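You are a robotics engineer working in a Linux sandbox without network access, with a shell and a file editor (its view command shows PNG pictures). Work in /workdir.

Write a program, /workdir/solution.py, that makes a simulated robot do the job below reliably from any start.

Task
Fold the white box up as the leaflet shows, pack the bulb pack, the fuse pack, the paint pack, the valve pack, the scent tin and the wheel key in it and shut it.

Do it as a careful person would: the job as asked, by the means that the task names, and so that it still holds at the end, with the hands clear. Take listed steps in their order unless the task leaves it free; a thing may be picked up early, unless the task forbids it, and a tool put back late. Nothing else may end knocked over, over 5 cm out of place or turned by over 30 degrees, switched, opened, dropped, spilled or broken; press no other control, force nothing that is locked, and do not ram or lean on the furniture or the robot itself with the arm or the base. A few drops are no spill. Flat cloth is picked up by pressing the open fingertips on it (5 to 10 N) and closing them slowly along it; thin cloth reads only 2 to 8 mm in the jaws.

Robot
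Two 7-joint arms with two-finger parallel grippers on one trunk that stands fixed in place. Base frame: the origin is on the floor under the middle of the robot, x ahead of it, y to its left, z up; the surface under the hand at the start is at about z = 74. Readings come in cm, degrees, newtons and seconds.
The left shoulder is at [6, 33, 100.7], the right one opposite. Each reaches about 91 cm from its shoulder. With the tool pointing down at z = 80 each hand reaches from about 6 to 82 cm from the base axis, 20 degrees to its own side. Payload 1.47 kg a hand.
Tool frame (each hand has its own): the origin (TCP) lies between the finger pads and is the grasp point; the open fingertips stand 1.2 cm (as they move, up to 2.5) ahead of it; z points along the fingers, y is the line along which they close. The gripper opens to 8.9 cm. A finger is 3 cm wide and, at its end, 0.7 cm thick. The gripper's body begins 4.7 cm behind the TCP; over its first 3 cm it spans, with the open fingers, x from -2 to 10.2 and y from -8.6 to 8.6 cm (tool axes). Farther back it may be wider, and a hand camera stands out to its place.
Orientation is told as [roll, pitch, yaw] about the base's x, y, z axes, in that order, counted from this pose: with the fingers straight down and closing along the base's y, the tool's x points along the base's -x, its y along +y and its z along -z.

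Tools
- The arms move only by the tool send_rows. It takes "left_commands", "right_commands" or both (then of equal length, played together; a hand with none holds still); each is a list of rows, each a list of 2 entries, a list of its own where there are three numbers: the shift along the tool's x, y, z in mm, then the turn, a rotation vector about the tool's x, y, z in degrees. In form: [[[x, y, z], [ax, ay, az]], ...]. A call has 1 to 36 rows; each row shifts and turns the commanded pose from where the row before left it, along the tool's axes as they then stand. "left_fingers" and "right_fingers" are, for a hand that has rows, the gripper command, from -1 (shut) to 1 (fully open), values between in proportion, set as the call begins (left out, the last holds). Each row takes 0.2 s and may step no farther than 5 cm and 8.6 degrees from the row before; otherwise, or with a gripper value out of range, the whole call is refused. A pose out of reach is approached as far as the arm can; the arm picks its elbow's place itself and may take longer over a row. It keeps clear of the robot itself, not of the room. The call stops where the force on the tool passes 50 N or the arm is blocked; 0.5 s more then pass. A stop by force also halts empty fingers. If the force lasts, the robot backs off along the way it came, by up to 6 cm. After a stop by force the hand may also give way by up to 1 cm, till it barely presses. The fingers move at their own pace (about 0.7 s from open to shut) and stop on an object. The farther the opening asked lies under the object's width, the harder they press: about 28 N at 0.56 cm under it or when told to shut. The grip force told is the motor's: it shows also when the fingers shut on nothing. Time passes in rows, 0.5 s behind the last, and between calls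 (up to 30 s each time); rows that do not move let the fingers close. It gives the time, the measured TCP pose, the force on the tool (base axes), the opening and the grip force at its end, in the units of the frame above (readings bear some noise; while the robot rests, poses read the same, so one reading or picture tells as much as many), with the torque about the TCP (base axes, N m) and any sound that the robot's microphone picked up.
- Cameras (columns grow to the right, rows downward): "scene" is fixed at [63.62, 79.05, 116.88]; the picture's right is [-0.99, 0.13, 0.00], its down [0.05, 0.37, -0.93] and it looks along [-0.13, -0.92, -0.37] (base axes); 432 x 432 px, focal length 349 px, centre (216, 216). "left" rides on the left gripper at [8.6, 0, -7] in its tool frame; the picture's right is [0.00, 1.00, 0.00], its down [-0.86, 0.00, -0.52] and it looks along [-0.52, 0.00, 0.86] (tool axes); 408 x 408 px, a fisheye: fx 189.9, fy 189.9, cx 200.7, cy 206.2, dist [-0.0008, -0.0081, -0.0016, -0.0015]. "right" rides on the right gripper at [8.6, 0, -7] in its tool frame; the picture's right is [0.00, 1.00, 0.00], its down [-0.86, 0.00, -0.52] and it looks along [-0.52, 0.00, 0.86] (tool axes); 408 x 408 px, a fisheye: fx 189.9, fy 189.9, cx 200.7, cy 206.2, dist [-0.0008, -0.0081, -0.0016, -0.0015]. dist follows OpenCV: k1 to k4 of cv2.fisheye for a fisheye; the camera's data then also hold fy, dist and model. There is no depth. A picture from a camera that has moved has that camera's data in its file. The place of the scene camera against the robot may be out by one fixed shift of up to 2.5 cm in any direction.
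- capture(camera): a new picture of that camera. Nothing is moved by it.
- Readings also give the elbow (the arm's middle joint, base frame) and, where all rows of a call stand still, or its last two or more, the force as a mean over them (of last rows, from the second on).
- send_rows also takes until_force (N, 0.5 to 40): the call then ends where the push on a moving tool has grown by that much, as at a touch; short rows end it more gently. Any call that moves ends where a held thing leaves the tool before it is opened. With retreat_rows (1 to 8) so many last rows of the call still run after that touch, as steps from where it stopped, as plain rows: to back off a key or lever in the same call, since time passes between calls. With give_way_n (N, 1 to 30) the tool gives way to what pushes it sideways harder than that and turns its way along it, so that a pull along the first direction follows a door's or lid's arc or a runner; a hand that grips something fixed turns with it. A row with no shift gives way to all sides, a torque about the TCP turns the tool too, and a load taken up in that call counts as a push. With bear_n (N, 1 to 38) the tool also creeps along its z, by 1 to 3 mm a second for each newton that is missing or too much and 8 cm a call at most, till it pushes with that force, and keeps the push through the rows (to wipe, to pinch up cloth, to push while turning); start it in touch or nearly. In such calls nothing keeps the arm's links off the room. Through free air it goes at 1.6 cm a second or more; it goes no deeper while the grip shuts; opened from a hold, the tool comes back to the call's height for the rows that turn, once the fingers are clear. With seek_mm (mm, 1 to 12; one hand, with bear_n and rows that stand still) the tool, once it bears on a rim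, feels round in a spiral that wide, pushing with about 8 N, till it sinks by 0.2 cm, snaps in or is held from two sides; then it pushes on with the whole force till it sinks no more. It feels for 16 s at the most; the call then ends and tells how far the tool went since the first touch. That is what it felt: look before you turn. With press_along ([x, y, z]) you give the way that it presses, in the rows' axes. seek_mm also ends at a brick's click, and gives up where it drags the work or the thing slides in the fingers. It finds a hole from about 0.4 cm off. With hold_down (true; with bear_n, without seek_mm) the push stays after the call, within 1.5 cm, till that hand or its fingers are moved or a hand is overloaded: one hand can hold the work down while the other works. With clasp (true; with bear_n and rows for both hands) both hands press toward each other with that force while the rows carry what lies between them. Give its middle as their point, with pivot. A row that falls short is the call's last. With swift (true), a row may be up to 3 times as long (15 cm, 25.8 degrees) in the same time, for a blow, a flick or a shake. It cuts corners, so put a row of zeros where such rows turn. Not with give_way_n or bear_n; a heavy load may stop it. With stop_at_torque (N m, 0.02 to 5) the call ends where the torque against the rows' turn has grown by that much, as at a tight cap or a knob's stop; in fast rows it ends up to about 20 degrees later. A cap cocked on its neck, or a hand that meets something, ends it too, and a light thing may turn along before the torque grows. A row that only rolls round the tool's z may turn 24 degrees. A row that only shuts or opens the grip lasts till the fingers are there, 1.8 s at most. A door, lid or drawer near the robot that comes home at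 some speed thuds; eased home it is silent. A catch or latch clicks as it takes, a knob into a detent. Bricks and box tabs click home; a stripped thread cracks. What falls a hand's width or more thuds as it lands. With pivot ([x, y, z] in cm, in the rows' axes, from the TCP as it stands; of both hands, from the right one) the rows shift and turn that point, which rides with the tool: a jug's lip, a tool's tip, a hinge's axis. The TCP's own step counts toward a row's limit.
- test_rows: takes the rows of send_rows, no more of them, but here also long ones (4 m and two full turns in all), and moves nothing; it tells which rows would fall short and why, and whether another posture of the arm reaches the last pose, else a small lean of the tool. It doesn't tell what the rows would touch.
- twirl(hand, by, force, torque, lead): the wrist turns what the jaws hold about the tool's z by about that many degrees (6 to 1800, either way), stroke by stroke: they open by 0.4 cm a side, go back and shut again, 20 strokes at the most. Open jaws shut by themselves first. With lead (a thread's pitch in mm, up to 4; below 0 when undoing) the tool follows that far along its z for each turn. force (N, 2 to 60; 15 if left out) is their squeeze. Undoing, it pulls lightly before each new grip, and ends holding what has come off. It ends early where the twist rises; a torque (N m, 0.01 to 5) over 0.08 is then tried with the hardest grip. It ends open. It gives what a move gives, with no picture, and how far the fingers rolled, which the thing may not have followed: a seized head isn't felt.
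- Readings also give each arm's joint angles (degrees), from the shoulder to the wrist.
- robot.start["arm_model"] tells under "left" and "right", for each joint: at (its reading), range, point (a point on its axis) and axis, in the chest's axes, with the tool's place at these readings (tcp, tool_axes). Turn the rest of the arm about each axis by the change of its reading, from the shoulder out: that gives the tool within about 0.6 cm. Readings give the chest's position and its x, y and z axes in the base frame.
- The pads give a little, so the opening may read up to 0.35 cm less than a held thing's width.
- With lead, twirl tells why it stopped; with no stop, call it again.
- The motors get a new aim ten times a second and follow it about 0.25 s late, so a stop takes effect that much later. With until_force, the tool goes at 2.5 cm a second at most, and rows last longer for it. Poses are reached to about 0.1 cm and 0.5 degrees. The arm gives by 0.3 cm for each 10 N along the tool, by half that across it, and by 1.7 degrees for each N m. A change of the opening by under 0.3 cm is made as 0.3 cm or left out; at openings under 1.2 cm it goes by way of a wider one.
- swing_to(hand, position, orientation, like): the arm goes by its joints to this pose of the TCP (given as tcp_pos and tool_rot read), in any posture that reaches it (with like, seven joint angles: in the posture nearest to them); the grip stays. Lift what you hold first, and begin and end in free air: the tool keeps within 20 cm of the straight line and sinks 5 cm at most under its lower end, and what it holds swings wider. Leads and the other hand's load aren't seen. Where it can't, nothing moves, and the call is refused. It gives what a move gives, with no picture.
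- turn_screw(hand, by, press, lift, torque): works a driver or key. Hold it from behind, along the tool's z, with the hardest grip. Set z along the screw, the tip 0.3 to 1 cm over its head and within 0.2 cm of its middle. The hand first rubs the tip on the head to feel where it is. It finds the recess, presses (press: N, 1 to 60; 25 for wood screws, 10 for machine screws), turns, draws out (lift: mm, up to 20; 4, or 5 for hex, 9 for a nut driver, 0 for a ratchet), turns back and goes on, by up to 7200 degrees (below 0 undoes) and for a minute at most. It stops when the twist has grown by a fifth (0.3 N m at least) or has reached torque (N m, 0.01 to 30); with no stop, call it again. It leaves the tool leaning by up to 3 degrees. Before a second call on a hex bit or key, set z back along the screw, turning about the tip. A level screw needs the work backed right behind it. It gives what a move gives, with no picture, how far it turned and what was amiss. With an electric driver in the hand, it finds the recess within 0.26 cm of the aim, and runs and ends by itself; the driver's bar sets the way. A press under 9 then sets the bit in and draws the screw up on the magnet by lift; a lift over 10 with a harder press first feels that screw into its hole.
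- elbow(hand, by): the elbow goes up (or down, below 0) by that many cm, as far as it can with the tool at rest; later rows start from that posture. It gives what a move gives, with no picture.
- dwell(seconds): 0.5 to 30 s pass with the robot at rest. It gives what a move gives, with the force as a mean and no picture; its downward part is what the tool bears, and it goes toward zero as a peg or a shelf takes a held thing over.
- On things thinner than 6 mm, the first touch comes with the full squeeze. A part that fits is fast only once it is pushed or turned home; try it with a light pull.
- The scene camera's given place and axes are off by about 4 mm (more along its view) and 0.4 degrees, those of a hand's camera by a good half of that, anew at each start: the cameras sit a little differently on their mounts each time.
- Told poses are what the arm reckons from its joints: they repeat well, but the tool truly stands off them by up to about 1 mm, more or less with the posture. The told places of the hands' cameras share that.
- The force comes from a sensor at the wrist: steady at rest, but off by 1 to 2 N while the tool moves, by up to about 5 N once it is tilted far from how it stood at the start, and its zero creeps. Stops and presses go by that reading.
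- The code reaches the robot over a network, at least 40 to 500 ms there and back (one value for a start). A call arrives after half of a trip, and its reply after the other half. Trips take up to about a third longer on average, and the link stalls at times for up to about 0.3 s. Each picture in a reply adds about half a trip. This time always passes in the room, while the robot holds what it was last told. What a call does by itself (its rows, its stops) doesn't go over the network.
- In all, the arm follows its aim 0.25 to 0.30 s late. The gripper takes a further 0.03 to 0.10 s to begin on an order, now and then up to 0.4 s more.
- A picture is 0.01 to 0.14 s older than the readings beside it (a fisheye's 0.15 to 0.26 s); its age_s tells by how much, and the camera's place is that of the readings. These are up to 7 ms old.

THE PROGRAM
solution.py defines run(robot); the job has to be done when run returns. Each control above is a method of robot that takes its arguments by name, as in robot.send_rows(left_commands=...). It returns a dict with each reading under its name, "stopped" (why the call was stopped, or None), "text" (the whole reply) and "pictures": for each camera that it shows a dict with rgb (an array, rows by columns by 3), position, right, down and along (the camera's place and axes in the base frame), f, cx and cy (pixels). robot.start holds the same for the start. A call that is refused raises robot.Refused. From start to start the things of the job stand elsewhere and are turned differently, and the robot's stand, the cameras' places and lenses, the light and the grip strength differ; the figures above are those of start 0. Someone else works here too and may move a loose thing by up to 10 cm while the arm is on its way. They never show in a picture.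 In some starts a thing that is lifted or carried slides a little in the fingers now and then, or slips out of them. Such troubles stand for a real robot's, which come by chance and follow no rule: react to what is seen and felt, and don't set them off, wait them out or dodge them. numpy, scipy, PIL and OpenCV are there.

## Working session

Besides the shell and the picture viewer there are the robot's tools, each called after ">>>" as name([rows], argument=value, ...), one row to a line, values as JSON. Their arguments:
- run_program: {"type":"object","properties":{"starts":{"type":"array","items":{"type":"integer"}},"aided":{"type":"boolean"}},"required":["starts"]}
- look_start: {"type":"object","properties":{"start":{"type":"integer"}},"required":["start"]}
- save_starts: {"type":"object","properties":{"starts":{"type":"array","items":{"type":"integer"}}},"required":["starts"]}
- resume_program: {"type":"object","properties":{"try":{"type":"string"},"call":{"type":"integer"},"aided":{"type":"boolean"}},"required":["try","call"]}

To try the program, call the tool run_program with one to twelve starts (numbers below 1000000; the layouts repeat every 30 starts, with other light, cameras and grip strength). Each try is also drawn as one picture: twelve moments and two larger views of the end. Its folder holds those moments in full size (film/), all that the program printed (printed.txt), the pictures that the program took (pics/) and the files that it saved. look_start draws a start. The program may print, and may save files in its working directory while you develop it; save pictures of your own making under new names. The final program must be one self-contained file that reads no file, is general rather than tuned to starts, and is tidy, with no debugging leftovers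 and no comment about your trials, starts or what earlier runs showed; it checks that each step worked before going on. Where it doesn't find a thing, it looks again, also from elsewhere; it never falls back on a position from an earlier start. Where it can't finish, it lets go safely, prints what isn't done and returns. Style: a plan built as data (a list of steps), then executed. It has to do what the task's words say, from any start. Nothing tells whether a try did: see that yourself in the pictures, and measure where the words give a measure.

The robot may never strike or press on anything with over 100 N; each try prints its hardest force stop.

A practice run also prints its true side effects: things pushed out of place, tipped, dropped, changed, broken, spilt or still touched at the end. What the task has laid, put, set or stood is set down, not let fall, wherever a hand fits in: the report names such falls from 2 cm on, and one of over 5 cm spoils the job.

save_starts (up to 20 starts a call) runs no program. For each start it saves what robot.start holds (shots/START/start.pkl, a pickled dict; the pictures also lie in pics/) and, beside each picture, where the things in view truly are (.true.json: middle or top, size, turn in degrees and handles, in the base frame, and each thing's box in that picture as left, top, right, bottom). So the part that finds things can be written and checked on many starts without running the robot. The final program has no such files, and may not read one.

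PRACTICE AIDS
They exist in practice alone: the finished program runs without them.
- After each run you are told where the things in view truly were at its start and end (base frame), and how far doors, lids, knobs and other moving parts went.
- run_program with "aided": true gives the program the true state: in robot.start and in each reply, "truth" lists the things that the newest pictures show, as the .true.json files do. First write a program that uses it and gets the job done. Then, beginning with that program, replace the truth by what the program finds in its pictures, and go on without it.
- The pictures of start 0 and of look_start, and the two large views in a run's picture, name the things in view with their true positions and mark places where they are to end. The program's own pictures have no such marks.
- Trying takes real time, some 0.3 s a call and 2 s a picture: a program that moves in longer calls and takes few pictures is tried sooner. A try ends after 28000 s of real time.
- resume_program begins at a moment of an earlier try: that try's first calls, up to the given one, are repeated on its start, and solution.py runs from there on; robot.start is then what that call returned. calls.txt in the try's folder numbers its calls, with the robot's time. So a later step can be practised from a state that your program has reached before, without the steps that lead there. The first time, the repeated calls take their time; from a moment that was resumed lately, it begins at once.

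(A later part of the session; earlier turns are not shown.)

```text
truly, at the end (base frame, cm): white box inside top [47.8, -8.8, 74.3], turned 0.0 degrees; white box wall top middle [47.8, -16.8, 79.0], turned to 88.7 degrees (shut 90.0, open 0.0); white box front wall middle [47.8, -17.1, 76.6], turned to 89.4 degrees (shut 90.0, open 0.0); white box inner wall middle [47.8, -16.4, 76.6], turned to 90.5 degrees (shut 90.0, open 0.0); white box lid flap middle [47.8, -16.0, 76.4], turned to 86.7 degrees (shut 90.0, open 0.0); white box lid middle [47.8, -8.4, 78.7], turned to 93.2 degrees (shut 90.0, open 0.0); white box left side middle [37.6, -9.0, 76.6], turned to 89.5 degrees (shut 90.0, open 0.0); white box right lid wing middle [57.4, -8.6, 76.8], turned to 92.4 degrees (shut 90.0, open 0.0); white box right side middle [57.9, -8.9, 76.6], turned to 89.5 degrees (shut 90.0, open 0.0); white box back wall middle [47.7, -0.8, 76.6], turned to 88.9 degrees (shut 90.0, open 0.0)
truly, parts that move: white box inner wall turns from 90 (shut) to 0 (open) degrees: 0 at the start, 0 to 109.5 on the way, 90.5 at the end; white box wall top turns from 90 (shut) to 0 (open) degrees: -0 at the start, -0 to 97.7 on the way, 88.7 at the end; white box front wall turns from 90 (shut) to 0 (open) degrees: -0 at the start, -0 to 90.6 on the way, 89.4 at the end; white box left back ear turns from 90 (shut) to 0 (open) degrees: 0 at the start, -7.9 to 148.8 on the way, 89.5 at the end; white box right front ear turns from 90 (shut) to 0 (open) degrees: -0 at the start, -8.8 to 138.1 on the way, 89.6 at the end; white box left lid wing turns from 90 (shut) to 0 (open) degrees: 0 at the start, 0 to 150.2 on the way, 89.7 at the end; white box left front ear turns from 90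 (shut) to 0 (open) degrees: -0 at the start, -7.9 to 136.3 on the way, 89.6 at the end; white box left side turns from 90 (shut) to 0 (open) degrees: 0 at the start, 0 to 138.3 on the way, 89.5 at the end
The box is folded, packed and shut.

start 151: the program ran to its end; ended at 1265 s after 527 calls; force stops 0; side effects: none; picture: runs/095_start151/film.png
truly, at the start (base frame, cm): white box middle [62.6, -14.9, 74.1], turned -6.0 degrees; bulb pack middle [80.9, -36.2, 75.7], turned -39.0 degrees; white box inside top [62.6, -14.8, 74.3], turned -6.0 degrees; fuse pack middle [68.1, -47.3, 75.0], turned 18.0 degrees; paint pack middle [52.2, -49.0, 75.3], turned 111.0 degrees; valve pack middle [57.4, 39.4, 75.1], turned -100.0 degrees; scent tin middle [81.6, 18.1, 75.3], turned -147.0 degrees; wheel key middle [48.2, 5.9, 75.8], turned -166.0 degrees; white box left front ear middle [49.0, -24.3, 74.1], turned to -0.0 degrees (shut 90.0, open 0.0); white box left lid wing middle [53.3, 7.1, 74.1], turned to 0.0 degrees (shut 90.0, open 0.0); white box inner wall middle [60.9, -30.9, 74.1], turned to -0.0 degrees (shut 90.0, open 0.0); white box left back ear middle [51.2, -3.2, 74.1], turned to 0.0 degrees (shut 90.0, open 0.0); white box wall top middle [61.2, -28.2, 74.1], turned to -0.0 degrees (shut 90.0, open 0.0); white box front wall middle [61.5, -25.5, 74.1], turned to -0.0 degrees (shut 90.0, open 0.0); white box left side middle [50.1, -13.6, 74.1], turned to 0.0 degrees (shut 90.0, open 0.0); white box lid flap middle [65.8, 15.1, 74.1], turned to 0.0 degrees (shut 90.0, open 0.0)
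truly, at the end (base frame, cm): white box inside top [57.6, -8.9, 74.3], turned 0.0 degrees; white box wall top middle [57.6, -16.9, 79.0], turned to 88.5 degrees (shut 90.0, open 0.0); white box front wall middle [57.6, -17.3, 76.6], turned to 89.4 degrees (shut 90.0, open 0.0); white box inner wall middle [57.6, -16.6, 76.6], turned to 90.7 degrees (shut 90.0, open 0.0); white box left side middle [47.4, -9.1, 76.6], turned to 89.5 degrees (shut 90.0, open 0.0); white box left lid wing middle [47.9, -8.6, 76.8], turned to 89.6 degrees (shut 90.0, open 0.0); white box lid flap middle [57.6, -16.1, 76.4], turned to 85.4 degrees (shut 90.0, open 0.0); white box lid middle [57.6, -8.4, 78.7], turned to 94.4 degrees (shut 90.0, open 0.0); white box back wall middle [57.6, -0.8, 76.6], turned to 87.8 degrees (shut 90.0, open 0.0); white box right lid wing middle [67.2, -8.7, 76.8], turned to 93.7 degrees (shut 90.0, open 0.0); white box right side middle [67.7, -9.1, 76.6], turned to 89.5 degrees (shut 90.0, open 0.0)
truly, parts that move: white box left front ear turns from 90 (shut) to 0 (open) degrees: -0 at the start, -9 to 137 on the way, 89.6 at the end; white box left lid wing turns from 90 (shut) to 0 (open) degrees: 0 at the start, 0 to 150 on the way, 89.6 at the end; white box inner wall turns from 90 (shut) to 0 (open) degrees: -0 at the start, -0 to 109.3 on the way, 90.7 at the end; white box left back ear turns from 90 (shut) to 0 (open) degrees: 0 at the start, -8.9 to 146.4 on the way, 89.4 at the end; white box wall top turns from 90 (shut) to 0 (open) degrees: -0 at the start, -0 to 98.7 on the way, 88.5 at the end; white box front wall turns from 90 (shut) to 0 (open) degrees: -0 at the start, -0 to 90.9 on the way, 89.4 at the end; white box left side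 turns from 90 (shut) to 0 (open) degrees: 0 at the start, 0 to 138.7 on the way, 89.5 at the end; white box lid flap turns from 90 (shut) to 0 (open) degrees: 0 at the start, 0 to 107.6 on the way, 85.4 at the end
While trying to pack the wheel key: a thing slipped out of the fingers.
The box is folded, packed and shut.

start 152: the program ran to its end; ended at 1463 s after 569 calls; force stops 0; side effects: none; picture: runs/095_start152/film.png
truly, at the start (base frame, cm): white box middle [60.8, 14.4, 74.1], turned 160.0 degrees; bulb pack middle [76.1, -24.8, 75.7], turned -33.0 degrees; white box inside top [60.7, 14.2, 74.3], turned 160.0 degrees; fuse pack middle [48.9, -29.3, 75.0], turned 179.0 degrees; paint pack middle [62.6, -38.9, 75.3], turned -169.0 degrees; valve pack middle [80.5, 35.5, 75.1], turned -160.0 degrees; scent tin middle [48.5, 38.4, 75.3], turned 30.0 degrees; wheel key middle [50.8, 46.3, 75.8], turned 175.0 degrees; white box right lid wing middle [42.8, -1.5, 74.1], turned to 0.0 degrees (shut 90.0, open 0.0); white box lid flap middle [50.6, -14.1, 74.1], turned to 0.0 degrees (shut 90.0, open 0.0); white box lid middle [53.8, -5.1, 74.1], turned to 0.0 degrees (shut 90.0, open 0.0); white box right back ear middle [45.4, 8.7, 74.1], turned to 0.0 degrees (shut 90.0, open 0.0); white box back wall middle [57.2, 4.4, 74.1], turned to -0.0 degrees (shut 90.0, open 0.0); white box right side middle [48.9, 18.6, 74.1], turned to 0.0 degrees (shut 90.0, open 0.0); white box left lid wing middle [64.6, -9.2, 74.1], turned to 0.0 degrees (shut 90.0, open 0.0); white box right front ear middle [52.5, 28.7, 74.1], turned to -0.0 degrees (shut 90.0, open 0.0)
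truly, at the end (base frame, cm): white box inside top [52.7, 9.8, 74.3], turned -179.0 degrees; white box wall top middle [52.6, 17.8, 79.0], turned to 89.7 degrees (shut 90.0, open 0.0); white box front wall middle [52.6, 18.1, 76.6], turned to 89.4 degrees (shut 90.0, open 0.0); white box inner wall middle [52.6, 17.4, 76.6], turned to 89.4 degrees (shut 90.0, open 0.0); white box lid flap middle [52.6, 16.9, 76.4], turned to 84.9 degrees (shut 90.0, open 0.0); white box lid middle [52.7, 9.2, 78.6], turned to 94.7 degrees (shut 90.0, open 0.0); white box right side middle [42.5, 9.8, 76.6], turned to 89.6 degrees (shut 90.0, open 0.0); white box left lid wing middle [62.3, 9.6, 76.8], turned to 93.2 degrees (shut 90.0, open 0.0); white box left side middle [62.9, 10.1, 76.6], turned to 89.6 degrees (shut 90.0, open 0.0); white box back wall middle [52.8, 1.7, 76.6], turned to 87.5 degrees (shut 90.0, open 0.0)
truly, parts that move: white box right lid wing turns from 90 (shut) to 0 (open) degrees: 0 at the start, 0 to 149.8 on the way, 89.4 at the end; white box lid flap turns from 90 (shut) to 0 (open) degrees: 0 at the start, -0.1 to 105.3 on the way, 84.9 at the end; white box lid turns from 90 (shut) to 0 (open) degrees: 0 at the start, -1.4 to 94.7 on the way, 94.7 at the end; white box right back ear turns from 90 (shut) to 0 (open) degrees: 0 at the start, -4.8 to 149.7 on the way, 89.5 at the end; white box back wall turns from 90 (shut) to 0 (open) degrees: -0 at the start, -0 to 90.6 on the way, 87.5 at the end; white box right side turns from 90 (shut) to 0 (open) degrees: 0 at the start, 0 to 136.8 on the way, 89.6 at the end; white box left lid wing turns from 90 (shut) to 0 (open) degrees: 0 at the start, 0 to 156.3 on the way, 93.2 at the end; white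 box right front ear turns from 90 (shut) to 0 (open) degrees: -0 at the start, -4.8 to 139.4 on the way, 89.6 at the end
While trying to pack the scent tin: the scent tin is not in the grip.
The box is folded, packed and shut.

start 153: the program ran to its end; ended at 1225 s after 557 calls; force stops 0; side effects: none; picture: runs/095_start153/film.png
truly, at the start (base frame, cm): white box middle [64.6, -5.6, 74.1], turned 15.0 degrees; bulb pack middle [55.4, -37.5, 75.7], turned 102.0 degrees; white box inside top [64.6, -5.4, 74.3], turned 15.0 degrees; fuse pack middle [68.3, -33.9, 75.0], turned -54.0 degrees; paint pack middle [84.5, -22.2, 75.3], turned 15.0 degrees; valve pack middle [72.8, 37.0, 75.1], turned 16.0 degrees; scent tin middle [59.4, 33.1, 75.3], turned -167.0 degrees; wheel key middle [51.3, 43.5, 75.8], turned -65.0 degrees; white box lid flap middle [56.6, 23.6, 74.1], turned to 0.0 degrees (shut 90.0, open 0.0); white box left lid wing middle [47.9, 11.6, 74.1], turned to 0.0 degrees (shut 90.0, open 0.0); white box left front ear middle [55.4, -19.2, 74.1], turned to -0.0 degrees (shut 90.0, open 0.0); white box lid middle [59.2, 14.3, 74.1], turned to 0.0 degrees (shut 90.0, open 0.0); white box inner wall middle [68.9, -21.0, 74.1], turned to -0.0 degrees (shut 90.0, open 0.0); white box wall top middle [68.2, -18.4, 74.1], turned to -0.0 degrees (shut 90.0, open 0.0); white box front wall middle [67.4, -15.8, 74.1], turned to -0.0 degrees (shut 90.0, open 0.0); white box left side middle [52.5, -8.9, 74.1], turned to 0.0 degrees (shut 90.0, open 0.0)
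truly, at the end (base frame, cm): white box inside top [57.9, -8.9, 74.3], turned -1.0 degrees; white box wall top middle [57.8, -16.9, 79.0], turned to 89.5 degrees (shut 90.0, open 0.0); white box front wall middle [57.8, -17.3, 76.6], turned to 89.4 degrees (shut 90.0, open 0.0); white box inner wall middle [57.8, -16.6, 76.6], turned to 89.6 degrees (shut 90.0, open 0.0); white box left side middle [47.8, -9.0, 76.6], turned to 89.6 degrees (shut 90.0, open 0.0); white box lid flap middle [57.8, -16.1, 76.3], turned to 84.8 degrees (shut 90.0, open 0.0); white box lid middle [57.9, -8.4, 78.6], turned to 94.9 degrees (shut 90.0, open 0.0); white box back wall middle [58.0, -0.8, 76.6], turned to 87.5 degrees (shut 90.0, open 0.0); white box right lid wing middle [67.5, -8.7, 76.8], turned to 93.1 degrees (shut 90.0, open 0.0); white box right side middle [68.1, -9.2, 76.6], turned to 89.6 degrees (shut 90.0, open 0.0)
truly, parts that move: white box lid flap turns from 90 (shut) to 0 (open) degrees: 0 at the start, 0 to 104.1 on the way, 84.8 at the end; white box left lid wing turns from 90 (shut) to 0 (open) degrees: 0 at the start, 0 to 150.3 on the way, 89.8 at the end; white box left front ear turns from 90 (shut) to 0 (open) degrees: -0 at the start, -7.4 to 139.7 on the way, 89.6 at the end; white box lid turns from 90 (shut) to 0 (open) degrees: 0 at the start, -1.4 to 94.9 on the way, 94.9 at the end; white box inner wall turns from 90 (shut) to 0 (open) degrees: -0 at the start, -0 to 109.1 on the way, 89.6 at the end; white box wall top turns from 90 (shut) to 0 (open) degrees: -0 at the start, -0 to 98.6 on the way, 89.5 at the end; white box front wall turns from 90 (shut) to 0 (open) degrees: -0 at the start, -0 to 90.6 on the way, 89.4 at the end;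 white box left side turns from 90 (shut) to 0 (open) degrees: 0 at the start, 0 to 138.1 on the way, 89.6 at the end
The box is folded, packed and shut.

start 154: the program ran to its end; ended at 1266 s after 543 calls; force stops 0; side effects: none; picture: runs/095_start154/film.png
truly, at the start (base frame, cm): white box middle [55.6, -17.9, 74.1], turned 2.0 degrees; bulb pack middle [65.3, -46.0, 75.7], turned 78.0 degrees; white box inside top [55.6, -17.7, 74.3], turned 2.0 degrees; fuse pack middle [54.7, -50.1, 75.0], turned 64.0 degrees; paint pack middle [40.7, -52.1, 75.3], turned 60.0 degrees; valve pack middle [74.1, 22.4, 75.1], turned 137.0 degrees; scent tin middle [54.4, 23.7, 75.3], turned -152.0 degrees; wheel key middle [70.4, 36.3, 75.8], turned 120.0 degrees; white box left lid wing middle [43.3, 2.6, 74.1], turned to 0.0 degrees (shut 90.0, open 0.0); white box lid middle [54.9, 2.7, 74.1], turned to 0.0 degrees (shut 90.0, open 0.0); white box lid flap middle [54.5, 12.3, 74.1], turned to 0.0 degrees (shut 90.0, open 0.0); white box left back ear middle [42.7, -7.8, 74.1], turned to 0.0 degrees (shut 90.0, open 0.0); white box back wall middle [55.2, -7.3, 74.1], turned to -0.0 degrees (shut 90.0, open 0.0); white box left front ear middle [43.5, -29.1, 74.1], turned to -0.0 degrees (shut 90.0, open 0.0); white box right lid wing middle [66.4, 3.4, 74.1], turned to 0.0 degrees (shut 90.0, open 0.0); white box left side middle [43.1, -18.4, 74.1], turned to 0.0 degrees (shut 90.0, open 0.0)
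truly, at the end (base frame, cm): white box inside top [47.4, -9.1, 74.3], turned 0.0 degrees; white box wall top middle [47.3, -17.2, 79.0], turned to 89.0 degrees (shut 90.0, open 0.0); white box front wall middle [47.3, -17.5, 76.6], turned to 89.4 degrees (shut 90.0, open 0.0); white box inner wall middle [47.3, -16.8, 76.6], turned to 90.2 degrees (shut 90.0, open 0.0); white box lid flap middle [47.3, -16.3, 76.4], turned to 85.0 degrees (shut 90.0, open 0.0); white box lid middle [47.4, -8.6, 78.6], turned to 94.7 degrees (shut 90.0, open 0.0); white box left lid wing middle [37.6, -8.8, 76.8], turned to 88.9 degrees (shut 90.0, open 0.0); white box left side middle [37.2, -9.2, 76.6], turned to 89.6 degrees (shut 90.0, open 0.0); white box right lid wing middle [57.0, -8.9, 76.8], turned to 91.8 degrees (shut 90.0, open 0.0); white box right side middle [57.5, -9.4, 76.6], turned to 89.6 degrees (shut 90.0, open 0.0); white box back wall middle [47.4, -1.1, 76.6], turned to 87.5 degrees (shut 90.0, open 0.0)
truly, parts that move: white box left lid wing turns from 90 (shut) to 0 (open) degrees: 0 at the start, 0 to 149.6 on the way, 88.9 at the end; white box lid turns from 90 (shut) to 0 (open) degrees: 0 at the start, -1.5 to 94.7 on the way, 94.7 at the end; white box lid flap turns from 90 (shut) to 0 (open) degrees: 0 at the start, 0 to 108 on the way, 85 at the end; white box left back ear turns from 90 (shut) to 0 (open) degrees: 0 at the start, -6.6 to 148.4 on the way, 89.4 at the end; white box back wall turns from 90 (shut) to 0 (open) degrees: -0 at the start, -1.5 to 90.6 on the way, 87.5 at the end; white box left front ear turns from 90 (shut) to 0 (open) degrees: -0 at the start, -6.6 to 139.8 on the way, 89.6 at the end; white box right lid wing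 turns from 90 (shut) to 0 (open) degrees: 0 at the start, 0 to 154.8 on the way, 91.8 at the end; white box left side turns from 90 (shut) to 0 (open) degrees: 0 at the start, 0 to 137.7 on the way, 89.6 at the end
While trying to pack the paint pack: a thing slipped out of the fingers.
While trying to pack the scent tin: a thing slipped out of the fingers.
The box is folded, packed and shut.

start 155: the program ran to its end; ended at 1338 s after 591 calls; force stops 0; side effects: none; picture: runs/095_start155/film.png
truly, at the start (base frame, cm): white box middle [54.5, -8.8, 74.1], turned 37.0 degrees; bulb pack middle [44.7, -30.1, 75.7], turned 22.0 degrees; white box inside top [54.4, -8.7, 74.3], turned 37.0 degrees; fuse pack middle [60.0, -41.8, 75.0], turned 37.0 degrees; paint pack middle [57.2, -55.0, 75.3], turned -41.0 degrees; valve pack middle [66.1, 24.3, 75.1], turned 74.0 degrees; scent tin middle [41.2, 27.3, 75.3], turned -169.0 degrees; wheel key middle [52.1, 25.9, 75.8], turned -17.0 degrees; white box lid middle [42.1, 7.7, 74.1], turned to -0.0 degrees (shut 90.0, open 0.0); white box back wall middle [48.1, -0.3, 74.1], turned to -0.0 degrees (shut 90.0, open 0.0); white box right lid wing middle [51.1, 14.9, 74.1], turned to 0.0 degrees (shut 90.0, open 0.0); white box left front ear middle [50.9, -24.9, 74.1], turned to -0.0 degrees (shut 90.0, open 0.0); white box left side middle [44.4, -16.4, 74.1], turned to 0.0 degrees (shut 90.0, open 0.0); white box right back ear middle [58.2, 7.1, 74.1], turned to 0.0 degrees (shut 90.0, open 0.0); white box lid flap middle [36.3, 15.4, 74.1], turned to 0.0 degrees (shut 90.0, open 0.0); white box left lid wing middle [32.7, 1.0, 74.1], turned to 0.0 degrees (shut 90.0, open 0.0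)
truly, at the end (base frame, cm): white box inside top [47.7, -8.8, 74.3], turned 0.0 degrees; white box wall top middle [47.7, -16.8, 79.0], turned to 89.0 degrees (shut 90.0, open 0.0); white box front wall middle [47.7, -17.2, 76.6], turned to 89.4 degrees (shut 90.0, open 0.0); white box inner wall middle [47.7, -16.5, 76.6], turned to 90.1 degrees (shut 90.0, open 0.0); white box lid flap middle [47.7, -16.0, 76.4], turned to 85.0 degrees (shut 90.0, open 0.0); white box lid middle [47.7, -8.3, 78.6], turned to 94.7 degrees (shut 90.0, open 0.0); white box left lid wing middle [38.0, -8.5, 76.8], turned to 90.1 degrees (shut 90.0, open 0.0); white box left side middle [37.5, -9.0, 76.6], turned to 89.6 degrees (shut 90.0, open 0.0); white box right lid wing middle [57.3, -8.5, 76.8], turned to 93.5 degrees (shut 90.0, open 0.0); white box right side middle [57.8, -9.0, 76.6], turned to 89.6 degrees (shut 90.0, open 0.0); white box back wall middle [47.7, -0.7, 76.6], turned to 87.5 degrees (shut 90.0, open 0.0)
truly, parts that move: white box lid turns from 90 (shut) to 0 (open) degrees: -0 at the start, -1.9 to 94.7 on the way, 94.7 at the end; white box back wall turns from 90 (shut) to 0 (open) degrees: -0 at the start, -0 to 90.5 on the way, 87.5 at the end; white box right lid wing turns from 90 (shut) to 0 (open) degrees: 0 at the start, 0 to 157.1 on the way, 93.5 at the end; white box left front ear turns from 90 (shut) to 0 (open) degrees: -0 at the start, -9.9 to 138.3 on the way, 89.6 at the end; white box left side turns from 90 (shut) to 0 (open) degrees: 0 at the start, 0 to 139.3 on the way, 89.6 at the end; white box right back ear turns from 90 (shut) to 0 (open) degrees: 0 at the start, -9.8 to 147.7 on the way, 89.5 at the end; white box lid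 flap turns from 90 (shut) to 0 (open) degrees: 0 at the start, -0.4 to 106.4 on the way, 85 at the end; white box left lid wing turns from 90 (shut) to 0 (open) degrees: 0 at the start, 0 to 150.8 on the way, 90.1 at the end
While trying to pack the wheel key: the wheel key is not in the grip.
The box is folded, packed and shut.

start 156: the program ran to its end; ended at 1267 s after 562 calls; force stops 0; side effects: none; picture: runs/095_start156/film.png
truly, at the start (base frame, cm): white box middle [61.3, 2.9, 74.1], turned -23.0 degrees; bulb pack middle [68.7, -33.4, 75.7], turned -169.0 degrees; white box inside top [61.3, 3.1, 74.3], turned -23.0 degrees; fuse pack middle [49.6, -23.8, 75.0], turned 19.0 degrees; paint pack middle [54.1, -40.2, 75.3], turned 73.0 degrees; valve pack middle [65.2, 52.1, 75.1], turned -35.0 degrees; scent tin middle [71.4, 36.8, 75.3], turned 44.0 degrees; wheel key middle [48.5, 43.8, 75.8], turned -66.0 degrees; white box inner wall middle [55.0, -11.8, 74.1], turned to 0.0 degrees (shut 90.0, open 0.0); white box left front ear middle [45.5, -2.0, 74.1], turned to -0.0 degrees (shut 90.0, open 0.0); white box wall top middle [56.0, -9.3, 74.1], turned to -0.0 degrees (shut 90.0, open 0.0); white box left back ear middle [53.9, 17.5, 74.1], turned to 0.0 degrees (shut 90.0, open 0.0); white box left lid wing middle [58.9, 26.7, 74.1], turned to 0.0 degrees (shut 90.0, open 0.0); white box front wall middle [57.1, -6.8, 74.1], turned to -0.0 degrees (shut 90.0, open 0.0); white box left side middle [49.7, 7.9, 74.1], turned to 0.0 degrees (shut 90.0, open 0.0); white box right front ear middle [68.6, -11.9, 74.1], turned to -0.0 degrees (shut 90.0, open 0.0)
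truly, at the end (base frame, cm): white box inside top [52.6, -9.1, 74.3], turned 0.0 degrees; white box wall top middle [52.5, -17.2, 79.0], turned to 88.7 degrees (shut 90.0, open 0.0); white box front wall middle [52.5, -17.5, 76.6], turned to 89.4 degrees (shut 90.0, open 0.0); white box inner wall middle [52.5, -16.8, 76.6], turned to 90.4 degrees (shut 90.0, open 0.0); white box lid flap middle [52.5, -16.3, 76.4], turned to 85.0 degrees (shut 90.0, open 0.0); white box lid middle [52.6, -8.6, 78.6], turned to 94.7 degrees (shut 90.0, open 0.0); white box left lid wing middle [42.9, -8.8, 76.8], turned to 89.7 degrees (shut 90.0, open 0.0); white box left side middle [42.4, -9.2, 76.6], turned to 89.6 degrees (shut 90.0, open 0.0); white box right lid wing middle [62.3, -8.9, 76.8], turned to 90.9 degrees (shut 90.0, open 0.0); white box right side middle [62.8, -9.4, 76.6], turned to 89.6 degrees (shut 90.0, open 0.0); white box back wall middle [52.7, -1.0, 76.6], turned to 87.5 degrees (shut 90.0, open 0.0)
truly, parts that move: white box inner wall turns from 90 (shut) to 0 (open) degrees: 0 at the start, 0 to 109.3 on the way, 90.4 at the end; white box left front ear turns from 90 (shut) to 0 (open) degrees: -0 at the start, -9.8 to 134.8 on the way, 89.6 at the end; white box wall top turns from 90 (shut) to 0 (open) degrees: -0 at the start, -0 to 97.9 on the way, 88.7 at the end; white box left back ear turns from 90 (shut) to 0 (open) degrees: 0 at the start, -9.8 to 148.2 on the way, 89.5 at the end; white box left lid wing turns from 90 (shut) to 0 (open) degrees: 0 at the start, 0 to 150.4 on the way, 89.7 at the end; white box front wall turns from 90 (shut) to 0 (open) degrees: -0 at the start, -0 to 90.6 on the way, 89.4 at the end; white box left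 side turns from 90 (shut) to 0 (open) degrees: 0 at the start, 0 to 139.2 on the way, 89.6 at the end; white box right front ear turns from 90 (shut) to 0 (open) degrees: -0 at the start, -9.6 to 135.9 on the way, 89.6 at the end
While trying to pack the bulb pack: the fingers met something at the bulb pack.
The box is folded, packed and shut.

start 157: the program ran to its end; ended at 1298 s after 555 calls; force stops 0; side effects: none; picture: runs/095_start157/film.png
truly, at the start (base frame, cm): white box middle [57.3, -21.2, 74.1], turned 0.0 degrees; bulb pack middle [42.4, -41.3, 75.7], turned -30.0 degrees; white box inside top [57.3, -21.0, 74.3], turned 0.0 degrees; fuse pack middle [70.6, -40.9, 75.0], turned 107.0 degrees; paint pack middle [81.1, -46.1, 75.3], turned -165.0 degrees; valve pack middle [69.5, 29.3, 75.1], turned -23.0 degrees; scent tin middle [51.7, 23.0, 75.3], turned 63.0 degrees; wheel key middle [42.0, 18.7, 75.8], turned 20.0 degrees; white box left lid wing middle [45.7, -0.3, 74.1], turned to 0.0 degrees (shut 90.0, open 0.0); white box lid flap middle [57.3, 9.0, 74.1], turned to 0.0 degrees (shut 90.0, open 0.0); white box lid middle [57.3, -0.6, 74.1], turned to 0.0 degrees (shut 90.0, open 0.0); white box left back ear middle [44.7, -10.7, 74.1], turned to 0.0 degrees (shut 90.0, open 0.0); white box left front ear middle [44.7, -31.9, 74.1], turned to -0.0 degrees (shut 90.0, open 0.0); white box back wall middle [57.3, -10.6, 74.1], turned to -0.0 degrees (shut 90.0, open 0.0); white box right lid wing middle [68.8, -0.3, 74.1], turned to 0.0 degrees (shut 90.0, open 0.0); white box left side middle [44.7, -21.2, 74.1], turned to 0.0 degrees (shut 90.0, open 0.0)
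truly, at the end (base frame, cm): white box inside top [47.6, -9.0, 74.3], turned -1.0 degrees; white box wall top middle [47.6, -17.0, 79.0], turned to 89.1 degrees (shut 90.0, open 0.0); white box front wall middle [47.5, -17.4, 76.6], turned to 89.4 degrees (shut 90.0, open 0.0); white box inner wall middle [47.6, -16.7, 76.6], turned to 90.0 degrees (shut 90.0, open 0.0); white box lid flap middle [47.6, -16.2, 76.4], turned to 84.9 degrees (shut 90.0, open 0.0); white box lid middle [47.6, -8.5, 78.6], turned to 94.7 degrees (shut 90.0, open 0.0); white box left side middle [37.5, -9.1, 76.6], turned to 89.6 degrees (shut 90.0, open 0.0); white box right lid wing middle [57.3, -8.8, 76.8], turned to 92.0 degrees (shut 90.0, open 0.0); white box right side middle [57.8, -9.3, 76.6], turned to 89.6 degrees (shut 90.0, open 0.0); white box back wall middle [47.7, -0.9, 76.6], turned to 87.5 degrees (shut 90.0, open 0.0)
truly, parts that move: white box left lid wing turns from 90 (shut) to 0 (open) degrees: 0 at the start, 0 to 149.3 on the way, 88.9 at the end; white box lid flap turns from 90 (shut) to 0 (open) degrees: 0 at the start, 0 to 101.9 on the way, 84.9 at the end; white box lid turns from 90 (shut) to 0 (open) degrees: 0 at the start, -1.4 to 94.7 on the way, 94.7 at the end; white box left back ear turns from 90 (shut) to 0 (open) degrees: 0 at the start, -4.5 to 146.2 on the way, 89.5 at the end; white box left front ear turns from 90 (shut) to 0 (open) degrees: -0 at the start, -4.5 to 138 on the way, 89.6 at the end; white box back wall turns from 90 (shut) to 0 (open) degrees: -0 at the start, -0.4 to 90.5 on the way, 87.5 at the end; white box right lid wing turns from 90 (shut) to 0 (open) degrees: 0 at the start, 0 to 154.7 on the way, 92 at the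 end; white box left side turns from 90 (shut) to 0 (open) degrees: 0 at the start, 0 to 136.6 on the way, 89.6 at the end
While trying to pack the wheel key: the wheel key is not in the grip.
The box is folded, packed and shut.

start 158: the program ran to its end; ended at 1156 s after 553 calls; force stops 0; side effects: none; picture: runs/095_start158/film.png
truly, at the start (base frame, cm): white box middle [58.1, -1.5, 74.1], turned 2.0 degrees; bulb pack middle [64.9, -37.3, 75.7], turned 71.0 degrees; white box inside top [58.1, -1.4, 74.3], turned 2.0 degrees; fuse pack middle [79.7, -39.0, 75.0], turned 17.0 degrees; paint pack middle [74.9, -28.6, 75.3], turned 149.0 degrees; valve pack middle [82.7, 43.5, 75.1], turned 165.0 degrees; scent tin middle [59.6, 40.9, 75.3], turned -165.0 degrees; wheel key middle [53.2, 46.5, 75.8], turned 174.0 degrees; white box left front ear middle [46.0, -12.8, 74.1], turned to -0.0 degrees (shut 90.0, open 0.0); white box left side middle [45.5, -2.1, 74.1], turned to 0.0 degrees (shut 90.0, open 0.0); white box front wall middle [58.5, -12.1, 74.1], turned to -0.0 degrees (shut 90.0, open 0.0); white box wall top middle [58.6, -14.8, 74.1], turned to -0.0 degrees (shut 90.0, open 0.0); white box inner wall middle [58.8, -17.5, 74.1], turned to -0.0 degrees (shut 90.0, open 0.0); white box left lid wing middle [45.7, 18.9, 74.1], turned to 0.0 degrees (shut 90.0, open 0.0); white box left back ear middle [45.1, 8.5, 74.1], turned to 0.0 degrees (shut 90.0, open 0.0); white box back wall middle [57.7, 9.0, 74.1], turned to -0.0 degrees (shut 90.0, open 0.0)
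truly, at the end (base frame, cm): white box middle [57.5, -9.0, 74.1], turned 0.0 degrees; bulb pack middle [63.1, -11.3, 76.0], turned 90.0 degrees; white box inside top [57.5, -8.9, 74.3], turned 0.0 degrees; fuse pack middle [56.4, -4.5, 75.3], turned 0.0 degrees; paint pack middle [51.1, -10.5, 75.6], turned 90.0 degrees; valve pack middle [91.4, 43.6, 75.1], turned 164.0 degrees; scent tin middle [59.6, 40.9, 75.3], turned -165.0 degrees; wheel key middle [53.2, 46.5, 75.8], turned 174.0 degrees; white box lid flap middle [57.4, 13.6, 89.7], turned to 56.8 degrees (shut 90.0, open 0.0); white box left lid wing middle [47.7, 7.2, 84.2], turned to 90.0 degrees (shut 90.0, open 0.0); white box lid middle [57.4, 8.3, 82.6], turned to 0.1 degrees (shut 90.0, open 0.0); white box wall top middle [57.6, -16.9, 79.0], turned to 88.0 degrees (shut 90.0, open 0.0); white box front wall middle [57.6, -17.2, 76.6], turned to 89.4 degrees (shut 90.0, open 0.0); white box inner wall middle [57.6, -16.5, 76.6], turned to 91.1 degrees (shut 90.0, open 0.0); white box left side middle [47.3, -9.1, 76.6], turned to 89.1 degrees (shut 90.0, open 0.0); white box right lid wing middle [67.1, 7.3, 84.2], turned to 90.8 degrees (shut 90.0, open 0.0)
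truly, parts that move: white box left front ear turns from 90 (shut) to 0 (open) degrees: -0 at the start, -8.9 to 137.7 on the way, 89.6 at the end; white box left side turns from 90 (shut) to 0 (open) degrees: 0 at the start, 0 to 138.8 on the way, 89.1 at the end; white box front wall turns from 90 (shut) to 0 (open) degrees: -0 at the start, -0 to 90.6 on the way, 89.4 at the end; white box wall top turns from 90 (shut) to 0 (open) degrees: -0 at the start, -0 to 98.3 on the way, 88 at the end; white box inner wall turns from 90 (shut) to 0 (open) degrees: -0 at the start, -0 to 107.5 on the way, 91.1 at the end; white box left lid wing turns from 90 (shut) to 0 (open) degrees: 0 at the start, 0 to 150.6 on the way, 90 at the end; white box left back ear turns from 90 (shut) to 0 (open) degrees: 0 at the start, -8.9 to 150.4 on the way, 88 at the end; white box back wall turns from 90 (shut) to 0 (open) degrees: -0 at the start, -2.3 to 90.5 on the way, 42.6 at the end
While trying to pack the valve pack: the valve pack is not in the grip.
While trying to pack the valve pack: the valve pack is out of reach.
While trying to pack the valve pack: the valve pack is out of reach.
While trying to pack the valve pack: the valve pack is out of reach.
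While trying to pack the valve pack: the valve pack is out of reach.
While trying to pack the valve pack: the valve pack is out of reach.
While trying to pack the valve pack: the valve pack is out of reach.
Not done: pack the valve pack; pack the scent tin; pack the wheel key; shut the lid.
```

```bash
cd /workdir && md5sum solution.py tmp/final_095.py && wc -l solution.py src/*.py && ls runs | tail -15 && cat runs/095_start158/printed.txt && tail -30 runs/095_start158/calls.txt
```

```text
e8e8935b9f0d646e32a6a41fb34f8148  solution.py
e8e8935b9f0d646e32a6a41fb34f8148  tmp/final_095.py
  1743 solution.py
    75 src/a_geometry.py
   130 src/b_box.py
   197 src/c_vision.py
   155 src/d_things.py
   186 src/e_rig.py
   170 src/f_look.py
   405 src/g_fold.py
   273 src/h_pack.py
   152 src/i_plan.py
  3486 total
092_start146
093_start146
094_start146
095_start147
095_start148
095_start149
095_start150
095_start151
095_start152
095_start153
095_start154
095_start155
095_start156
095_start157
095_start158
While trying to pack the valve pack: the valve pack is not in the grip.
While trying to pack the valve pack: the valve pack is out of reach.
While trying to pack the valve pack: the valve pack is out of reach.
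While trying to pack the valve pack: the valve pack is out of reach.
While trying to pack the valve pack: the valve pack is out of reach.
While trying to pack the valve pack: the valve pack is out of reach.
While trying to pack the valve pack: the valve pack is out of reach.
Not done: pack the valve pack; pack the scent tin; pack the wheel key; shut the lid.
524 1117.7 s swing_to
525 1122.0 s send_rows
526 1122.1 s capture
527 1122.2 s capture
528 1125.3 s send_rows
529 1125.4 s capture
530 1125.6 s capture
531 1128.3 s send_rows
532 1128.4 s capture
533 1128.6 s capture
534 1131.1 s send_rows
535 1132.0 s send_rows
536 1135.0 s send_rows
537 1135.2 s capture
538 1135.3 s capture
539 1136.4 s send_rows
540 1138.5 s swing_to
541 1142.4 s send_rows
542 1142.5 s capture
543 1142.7 s capture
544 1145.8 s send_rows
545 1145.9 s capture
546 1146.0 s capture
547 1148.8 s send_rows
548 1148.9 s capture
549 1149.0 s capture
550 1151.5 s send_rows
551 1153.1 s swing_to
552 1154.8 s send_rows
553 1156.3 s swing_to
```

```bash
cd /workdir && cat src/h_pack.py
```

```text
# ---------------------------------------------------------------- carrying the things

LOW, CARRY, OVER_WALL = 1.3, 4.3, 6.8          # heights of a carried thing's underside
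LANE, BEFORE, BEHIND = 17, -15, 33             # a thing is carried round the box at this a and these v
# Fingers, links and body of a hand: where each begins along z, its span along x, its width beyond the gap.
HAND_PARTS = ((REACH, -1.5, 1.5, 1.4), (-3, -2, 2, 3), (-4.7, -4, 10.2, 4.2))
Grip = namedtuple('Grip', 'hand camera lean spot width opening cost')      # spot: the thing's foot, in tool axes


def holding(grip, foot, camera=None):
    """The hand's pose when the gripped thing stands on this point."""
    camera = grip.camera if camera is None else camera
    rot = tool(camera, camera + 180, grip.lean)
    return foot - rot @ grip.spot, rot


def room_for_hand(points, pose, gap):
    """How far some points stay from a hand that comes down to this pose."""
    x, y, z = ((points - pose[0]) @ pose[1]).T
    return np.min([np.max([z - front, back - x, x - ahead, np.abs(y) - gap / 2 - width], 0)
                   for front, back, ahead, width in HAND_PARTS], initial=10)


def best_grip(job, thing, turns):
    """The most upright grip that the arm reaches and the neighbours leave room for, or None."""
    hand = 'left' if thing.foot[1] > 0 else 'right'
    out = bearing(thing.foot - shoulder(hand))
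    if job.boxed(thing.foot):                  # the camera has to keep away from the lid
        hand, out = job.box.fore, -45 * job.box.side
    others = [solid(other) for other in job.things.values() if other.name != thing.name]
    others += [solid(in_place(job.box, name)) for name in job.packed]
    rim = job.box.rim()
    rim, grips = rim[rim[:, 2] > TABLE + 1], []
    if KINDS[thing.name].round and thing.size[2] < HEADROOM:
        turns = range(0, 180, 15)
    elif KINDS[thing.name].round and not job.boxed(thing.foot):    # held by its faces, it can't be laid down
        turns = (90,)
    bare = np.interp(thing.size[2], (2.1, 2.7, 4, 5.2, 9), (0.6, 1.2, 1.2, 1.5, 6))    # left free under the fingers
    for angle, lean, play in product(turns, range(0, 46, 5), (2.4, 1.1)):
        camera, width = out + wrap(thing.yaw + angle - out, 180), thing.size[0 if angle == 90 else 1]
        rot = tool(camera, camera + 180, lean)
        pads = bare + 1.48 * sin(lean) + 0.8 * cos(lean)
        spot, opening = vec(0, 0, tip_ahead(width) - 0.8) - pads * rot[2], min(width + play, 8.88)
        pose = thing.foot - rot @ spot, rot
        fingers = [thing.foot + heading(camera) * x + heading(camera + 90) * y * (opening / 2 + 1.2)
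                   for x in (-1.5, 0, 1.5) for y in (-1, 1)]
        room = min(1.5, room_for_hand(rim, pose, opening), *(distance_to(*pair) for pair in product(others, fingers)))
        misses = sum(name == thing.name and abs(wrap(camera - tried, 180)) < 20 for name, tried in job.missed)
        cost = lean + 20 * (1.5 - room) + 10 * (play < 2) + 25 * misses + abs(camera - out) / 15
        if width < 7.5 and slack(hand, pose) > 1.5:
            grips.append(Grip(hand, camera, lean, spot, width, opening, cost))
    return min(grips, key=lambda grip: grip.cost, default=None)


def sight(job, name, turns):
    """Look at a thing from close above till it is seen where it was expected."""
    rig = job.rig
    for aside in (0, 5, -5, 0):
        thing = job.things[name]
        grip = best_grip(job, thing, turns)
        if grip is None:
            raise Trouble(f'the {name} is out of reach')
        view = camera_pose(thing.foot + Z * 20 + heading(grip.camera + 90) * aside, holding(grip, thing.foot)[1])
        if min(distance_to(job.box.rim(), point) for point in (view[0], thing.foot)) < 9:
            view = raised(view, max(0, job.box.top() - 7.5))
        rig.untwist(grip.hand)
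        stand_aside(job, next(hand for hand in SIGN if hand != grip.hand))
        approach(job, grip.hand, within_reach(grip.hand, view), gap=grip.opening, still=2)
        seen = job.note_things([rig.shot(grip.hand)], [name]).get(name)
        if seen and norm(seen.foot - thing.foot) < 2.5 and seen.size == thing.size:
            fitted = best_grip(job, seen, turns)
            if fitted and fitted.hand == grip.hand:
                return fitted, seen
    del job.things[name]
    raise Trouble(f'the {name} is not where it was')


def carry_height(job, thing, goal):
    """The key topples and rolls away if it falls, so it is kept low unless something lies in its way."""
    passed = [distance_to(vec(thing.foot, goal), other.foot) for other in job.things.values() if other is not thing]
    return LOW if thing.name == 'wheel key' and min(passed, default=99) > 9 else CARRY


def pick_up(job, grip, thing, height):
    """Grip a thing and lift it to a height."""
    rig, hand = job.rig, grip.hand
    above = holding(grip, thing.foot + Z * (OVER_WALL if job.boxed(thing.foot) else min(thing.size[2], 4) + 1))
    rig.go(hand, *rig.over(hand, above, rig.aim[hand][0][2] - TABLE), gap=grip.opening)
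    if job.boxed(thing.foot):
        job.missed.append((thing.name, grip.camera))
    if not rig.go(hand, holding(grip, thing.foot), touch=4):
        if not job.boxed(thing.foot) or rig.pose(hand)[0][2] - tip_ahead(grip.opening) > TABLE + 3.3:
            raise Trouble(f'the fingers met something at the {thing.name}')
        rig.go(hand, raised(rig.pose(hand), 0.2))              # it may lie on top of another
    for gap in np.arange(grip.width - 0.45, min(thing.size) - 0.9, -0.4):
        rig.go(hand, gap=gap, still=5)
        if rig.gripping(hand, 6):
            break
    widest = max(thing.size) if thing.name == 'wheel key' else grip.width      # it may lie on its side
    if not rig.gripping(hand, 6) or rig.gap(hand) > widest + 0.9:
        rig.go(hand, gap=grip.opening, still=3)
        raise Trouble(f'the {thing.name} is not in the grip')
    job.held, job.missed, rig.trail[hand] = hand, [], [rig.aim[hand]]
    del job.things[thing.name]
    carry(job, raised(rig.aim[hand], height))


def let_go(job):
    """Open the fingers and draw them up, clear of whatever stands between them."""
    rig, hand = job.rig, job.held
    job.held, rig.trail[hand] = None, []
    rig.go(hand, gap=rig.gap(hand) + 1.0, still=3)
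    rig.lift_off(hand, by=9)


def carry(job, *way, step=3, touch=None):
    """Move the held thing. Returns False if a touch ended the move."""
    rig, hand = job.rig, job.held
    arrived = rig.go(hand, *(within_reach(hand, pose) for pose in way), step=step, touch=touch)
    if not rig.gripping(hand):
        let_go(job)
        raise Trouble('a thing slipped out of the fingers')
    return arrived


def set_down(job, pose, anyhow=False):
    """Lower the held thing till it stands, and let go of it."""
    rig, hand = job.rig, job.held
    if carry(job, raised(pose, 1.2), touch=3):
        carry(job, raised(pose, -0.6), step=0.25, touch=2.5)
    if rig.pose(hand)[0][2] - pose[0][2] > 1.5 and not anyhow:
        raise Trouble('the place for a thing is not free')
    let_go(job)


def work_zone(job):
    """Outlines of the room that the blank sweeps on its way to the edge, and that the folding takes."""
    box, goal = job.box, work_place(job)
    shift, swivel = goal.centre - box.centre, wrap(goal.lid - box.lid)
    swept = [corners for t in (0, 0.5, 1) for corners in box.moved(*shift[:2] * t, swivel * t).corners()]
    return [np.vstack(swept), goal.world([(a, v, 0) for a in (-15, 18) for v in (-27, 41)])]


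def in_the_way(job):
    zone = work_zone(job)
    return [name for name, thing in job.things.items()
            if min(distance_to(outline, point) for outline in zone for point in solid(thing)) < 1.2]


def free_place(job, thing, hand):
    """A bare place in easy reach, near the thing and clear of the work and of the other things."""
    def room(free):
        return cv2.distanceTransform(np.uint8(free), cv2.DIST_L2, 5) * CELL - np.hypot(*thing.size[:2]) / 2

    def outside(outlines):
        free = np.ones(MAP.shape[:2], np.uint8)
        for points in outlines:
            cv2.fillPoly(free, [cv2.convexHull(np.int32(np.round(cells(points))))], 0)
        return free

    others = [solid(other) for other in job.things.values() if other is not thing]
    stretch = np.linalg.norm((MAP - shoulder(hand))[..., :2], axis=-1)
    sideways = MAP[..., 1] * SIGN[hand] - (30 if thing.size[2] > HEADROOM else 12)
    margin = np.min([room(job.bare | (outside([solid(thing)]) == 0)) - 2, room(outside(work_zone(job))) - 2.5,
                     room(outside(others)) - 4, 66 - stretch, stretch - 25, sideways, np.zeros_like(stretch)], 0)
    return MAP.reshape(-1, 3)[np.argmax(20 * margin - np.linalg.norm(MAP - thing.foot, axis=-1))]


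def move_aside(job, name):
    """Move a thing to a free place on the table. One that stands on end or on its rim is laid down there."""
    box, (grip, thing) = job.box, sight(job, name, (0, 90))
    foot, v = free_place(job, thing, grip.hand), box.local(thing.foot)[1]
    camera, height, way = bearing(foot - shoulder(grip.hand)), carry_height(job, thing, foot), []
    if job.boxed(thing.foot):
        way += [((LANE, min(v, 3), OVER_WALL), grip.camera)]
    if box.top() > 2 and any(distance_to(box.rim(), point) < 5 for point in np.linspace(thing.foot, foot, 12)):
        way += [((LANE, end.clip(BEFORE, BEHIND), height), 0) for end in (v, box.local(foot)[1])]
    pick_up(job, grip, thing, OVER_WALL if job.boxed(thing.foot) else height)
    carry(job, *(holding(grip, box.world(point), turned) for point, turned in way),
          holding(grip, foot + Z * height, camera))
    point, rot = holding(grip, foot, camera)
    if thing.size[2] > HEADROOM and not (KINDS[name].round and grip.width < 4):
        thing = thing._replace(size=KINDS[name].size)
        point, rot = holding(grip._replace(lean=grip.lean + 55), foot + Z * 1.3, camera)
    carry(job, (point + Z * min(height, 3), rot))
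    set_down(job, (point, rot))
    job.things[name] = thing._replace(foot=foot, yaw=thing.yaw + camera - grip.camera)


def make_room(job, attempt):
    for name in in_the_way(job):
        move_aside(job, name)


def room_made(job, attempt):
    return surveyed(job) and not in_the_way(job)


def handy(job, name):
    """Whether a thing can go into the box as it lies."""
    thing = job.things[name]
    grip = best_grip(job, thing, PLACES[name][2:])
    return grip and grip.lean == 0 and grip.cost < 32 and thing.size[2] < HEADROOM and not job.boxed(thing.foot)


def put_in(job, grip, thing):
    """Carry a thing low to the box, round the raised lid if need be, and set it in its place."""
    box, place = job.box, PLACES[thing.name][:2]
    (a, v, _), camera, height = box.local(thing.foot), box.lid + 180, carry_height(job, thing, box.centre)
    if v > BEFORE:
        way = [((LANE, v.clip(3, BEHIND), height), 0), ((LANE, 3, height), 0), ((LANE, 3, OVER_WALL), camera)]
    else:
        way = [((a.clip(3, 12), BEFORE, z), camera) for z in (height, OVER_WALL)]
    pick_up(job, grip, thing, height)
    carry(job, *(holding(grip, box.world(point), turned) for point, turned in way + [((*place, OVER_WALL), camera)]))
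    set_down(job, holding(grip, box.world((*place, CARD)), camera))
    job.packed.add(thing.name)


def slide_free(job, name):
    """Slide a thing that has fallen into the box under a fingertip, to where the fingers get round it."""
    rig, box, thing = job.rig, job.box, job.things[name]
    others = [solid(in_place(box, other)) for other in job.packed]

    def cost(shift):
        slid = thing._replace(foot=thing.foot + shift)
        grip, points = best_grip(job, slid, (0, 90)), solid(slid)
        free = all(distance_to(*pair) > -0.3 for pair in product(others, points)) and box.encloses(points).all()
        return (grip.cost if grip and free else 200) + 3 * norm(shift)

    shift = min((heading(angle) * length for length in (0, 2, 4) for angle in range(0, 360, 45)), key=cost)
    if norm(shift) > 0:
        hand, rot = box.fore, tool()
        approach(job, hand, (thing.foot + Z * 12, rot), gap=0, still=1)
        zero = rig.force(hand)
        if not rig.go(hand, (thing.foot + Z * 4, rot), touch=3):
            rig.bear(hand, 6, zero)
            rig.go(hand, (rig.aim[hand][0] + shift * 1.15, rot), step=0.5)
            job.things[name] = thing._replace(foot=thing.foot + shift)
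        rig.lift_off(hand)


def pack(job, attempt, name):
    """Put a thing in. One that lies amiss in the box is taken out first; if it can't be, it is left there."""
    if job.boxed(job.things[name].foot):
        if attempt > 4:
            return job.marks.add(name + ' left')
        slide_free(job, name)
        return move_aside(job, name)
    for _ in range(3):
        if handy(job, name):
            grip, thing = sight(job, name, PLACES[name][2:])
            if handy(job, name):
                return put_in(job, grip, thing)
        move_aside(job, name)


def take_stock(job, name):
    """See whether a thing lies well, and has knocked no other aside. If it isn't seen, what was felt counts."""
    shots, felt = look(job, {'back wall': 30}), name in job.packed
    job.packed.discard(name)
    job.things.pop(name, None)
    if name not in job.note_things(shots, [name]):
        survey(job)
    if felt and lies_well(job.box, job.things.get(name, in_place(job.box, name))):
        job.things.pop(name, None)
        job.packed.add(name)
    if not any(job.boxed(thing.foot) for thing in job.things.values()):
        seen = [job.find_boxed(shots, other) for other in job.packed - {name}]
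        job.things.update({thing.name: thing for thing in seen if thing and not lies_well(job.box, thing)})
        job.packed -= set(job.things)
```

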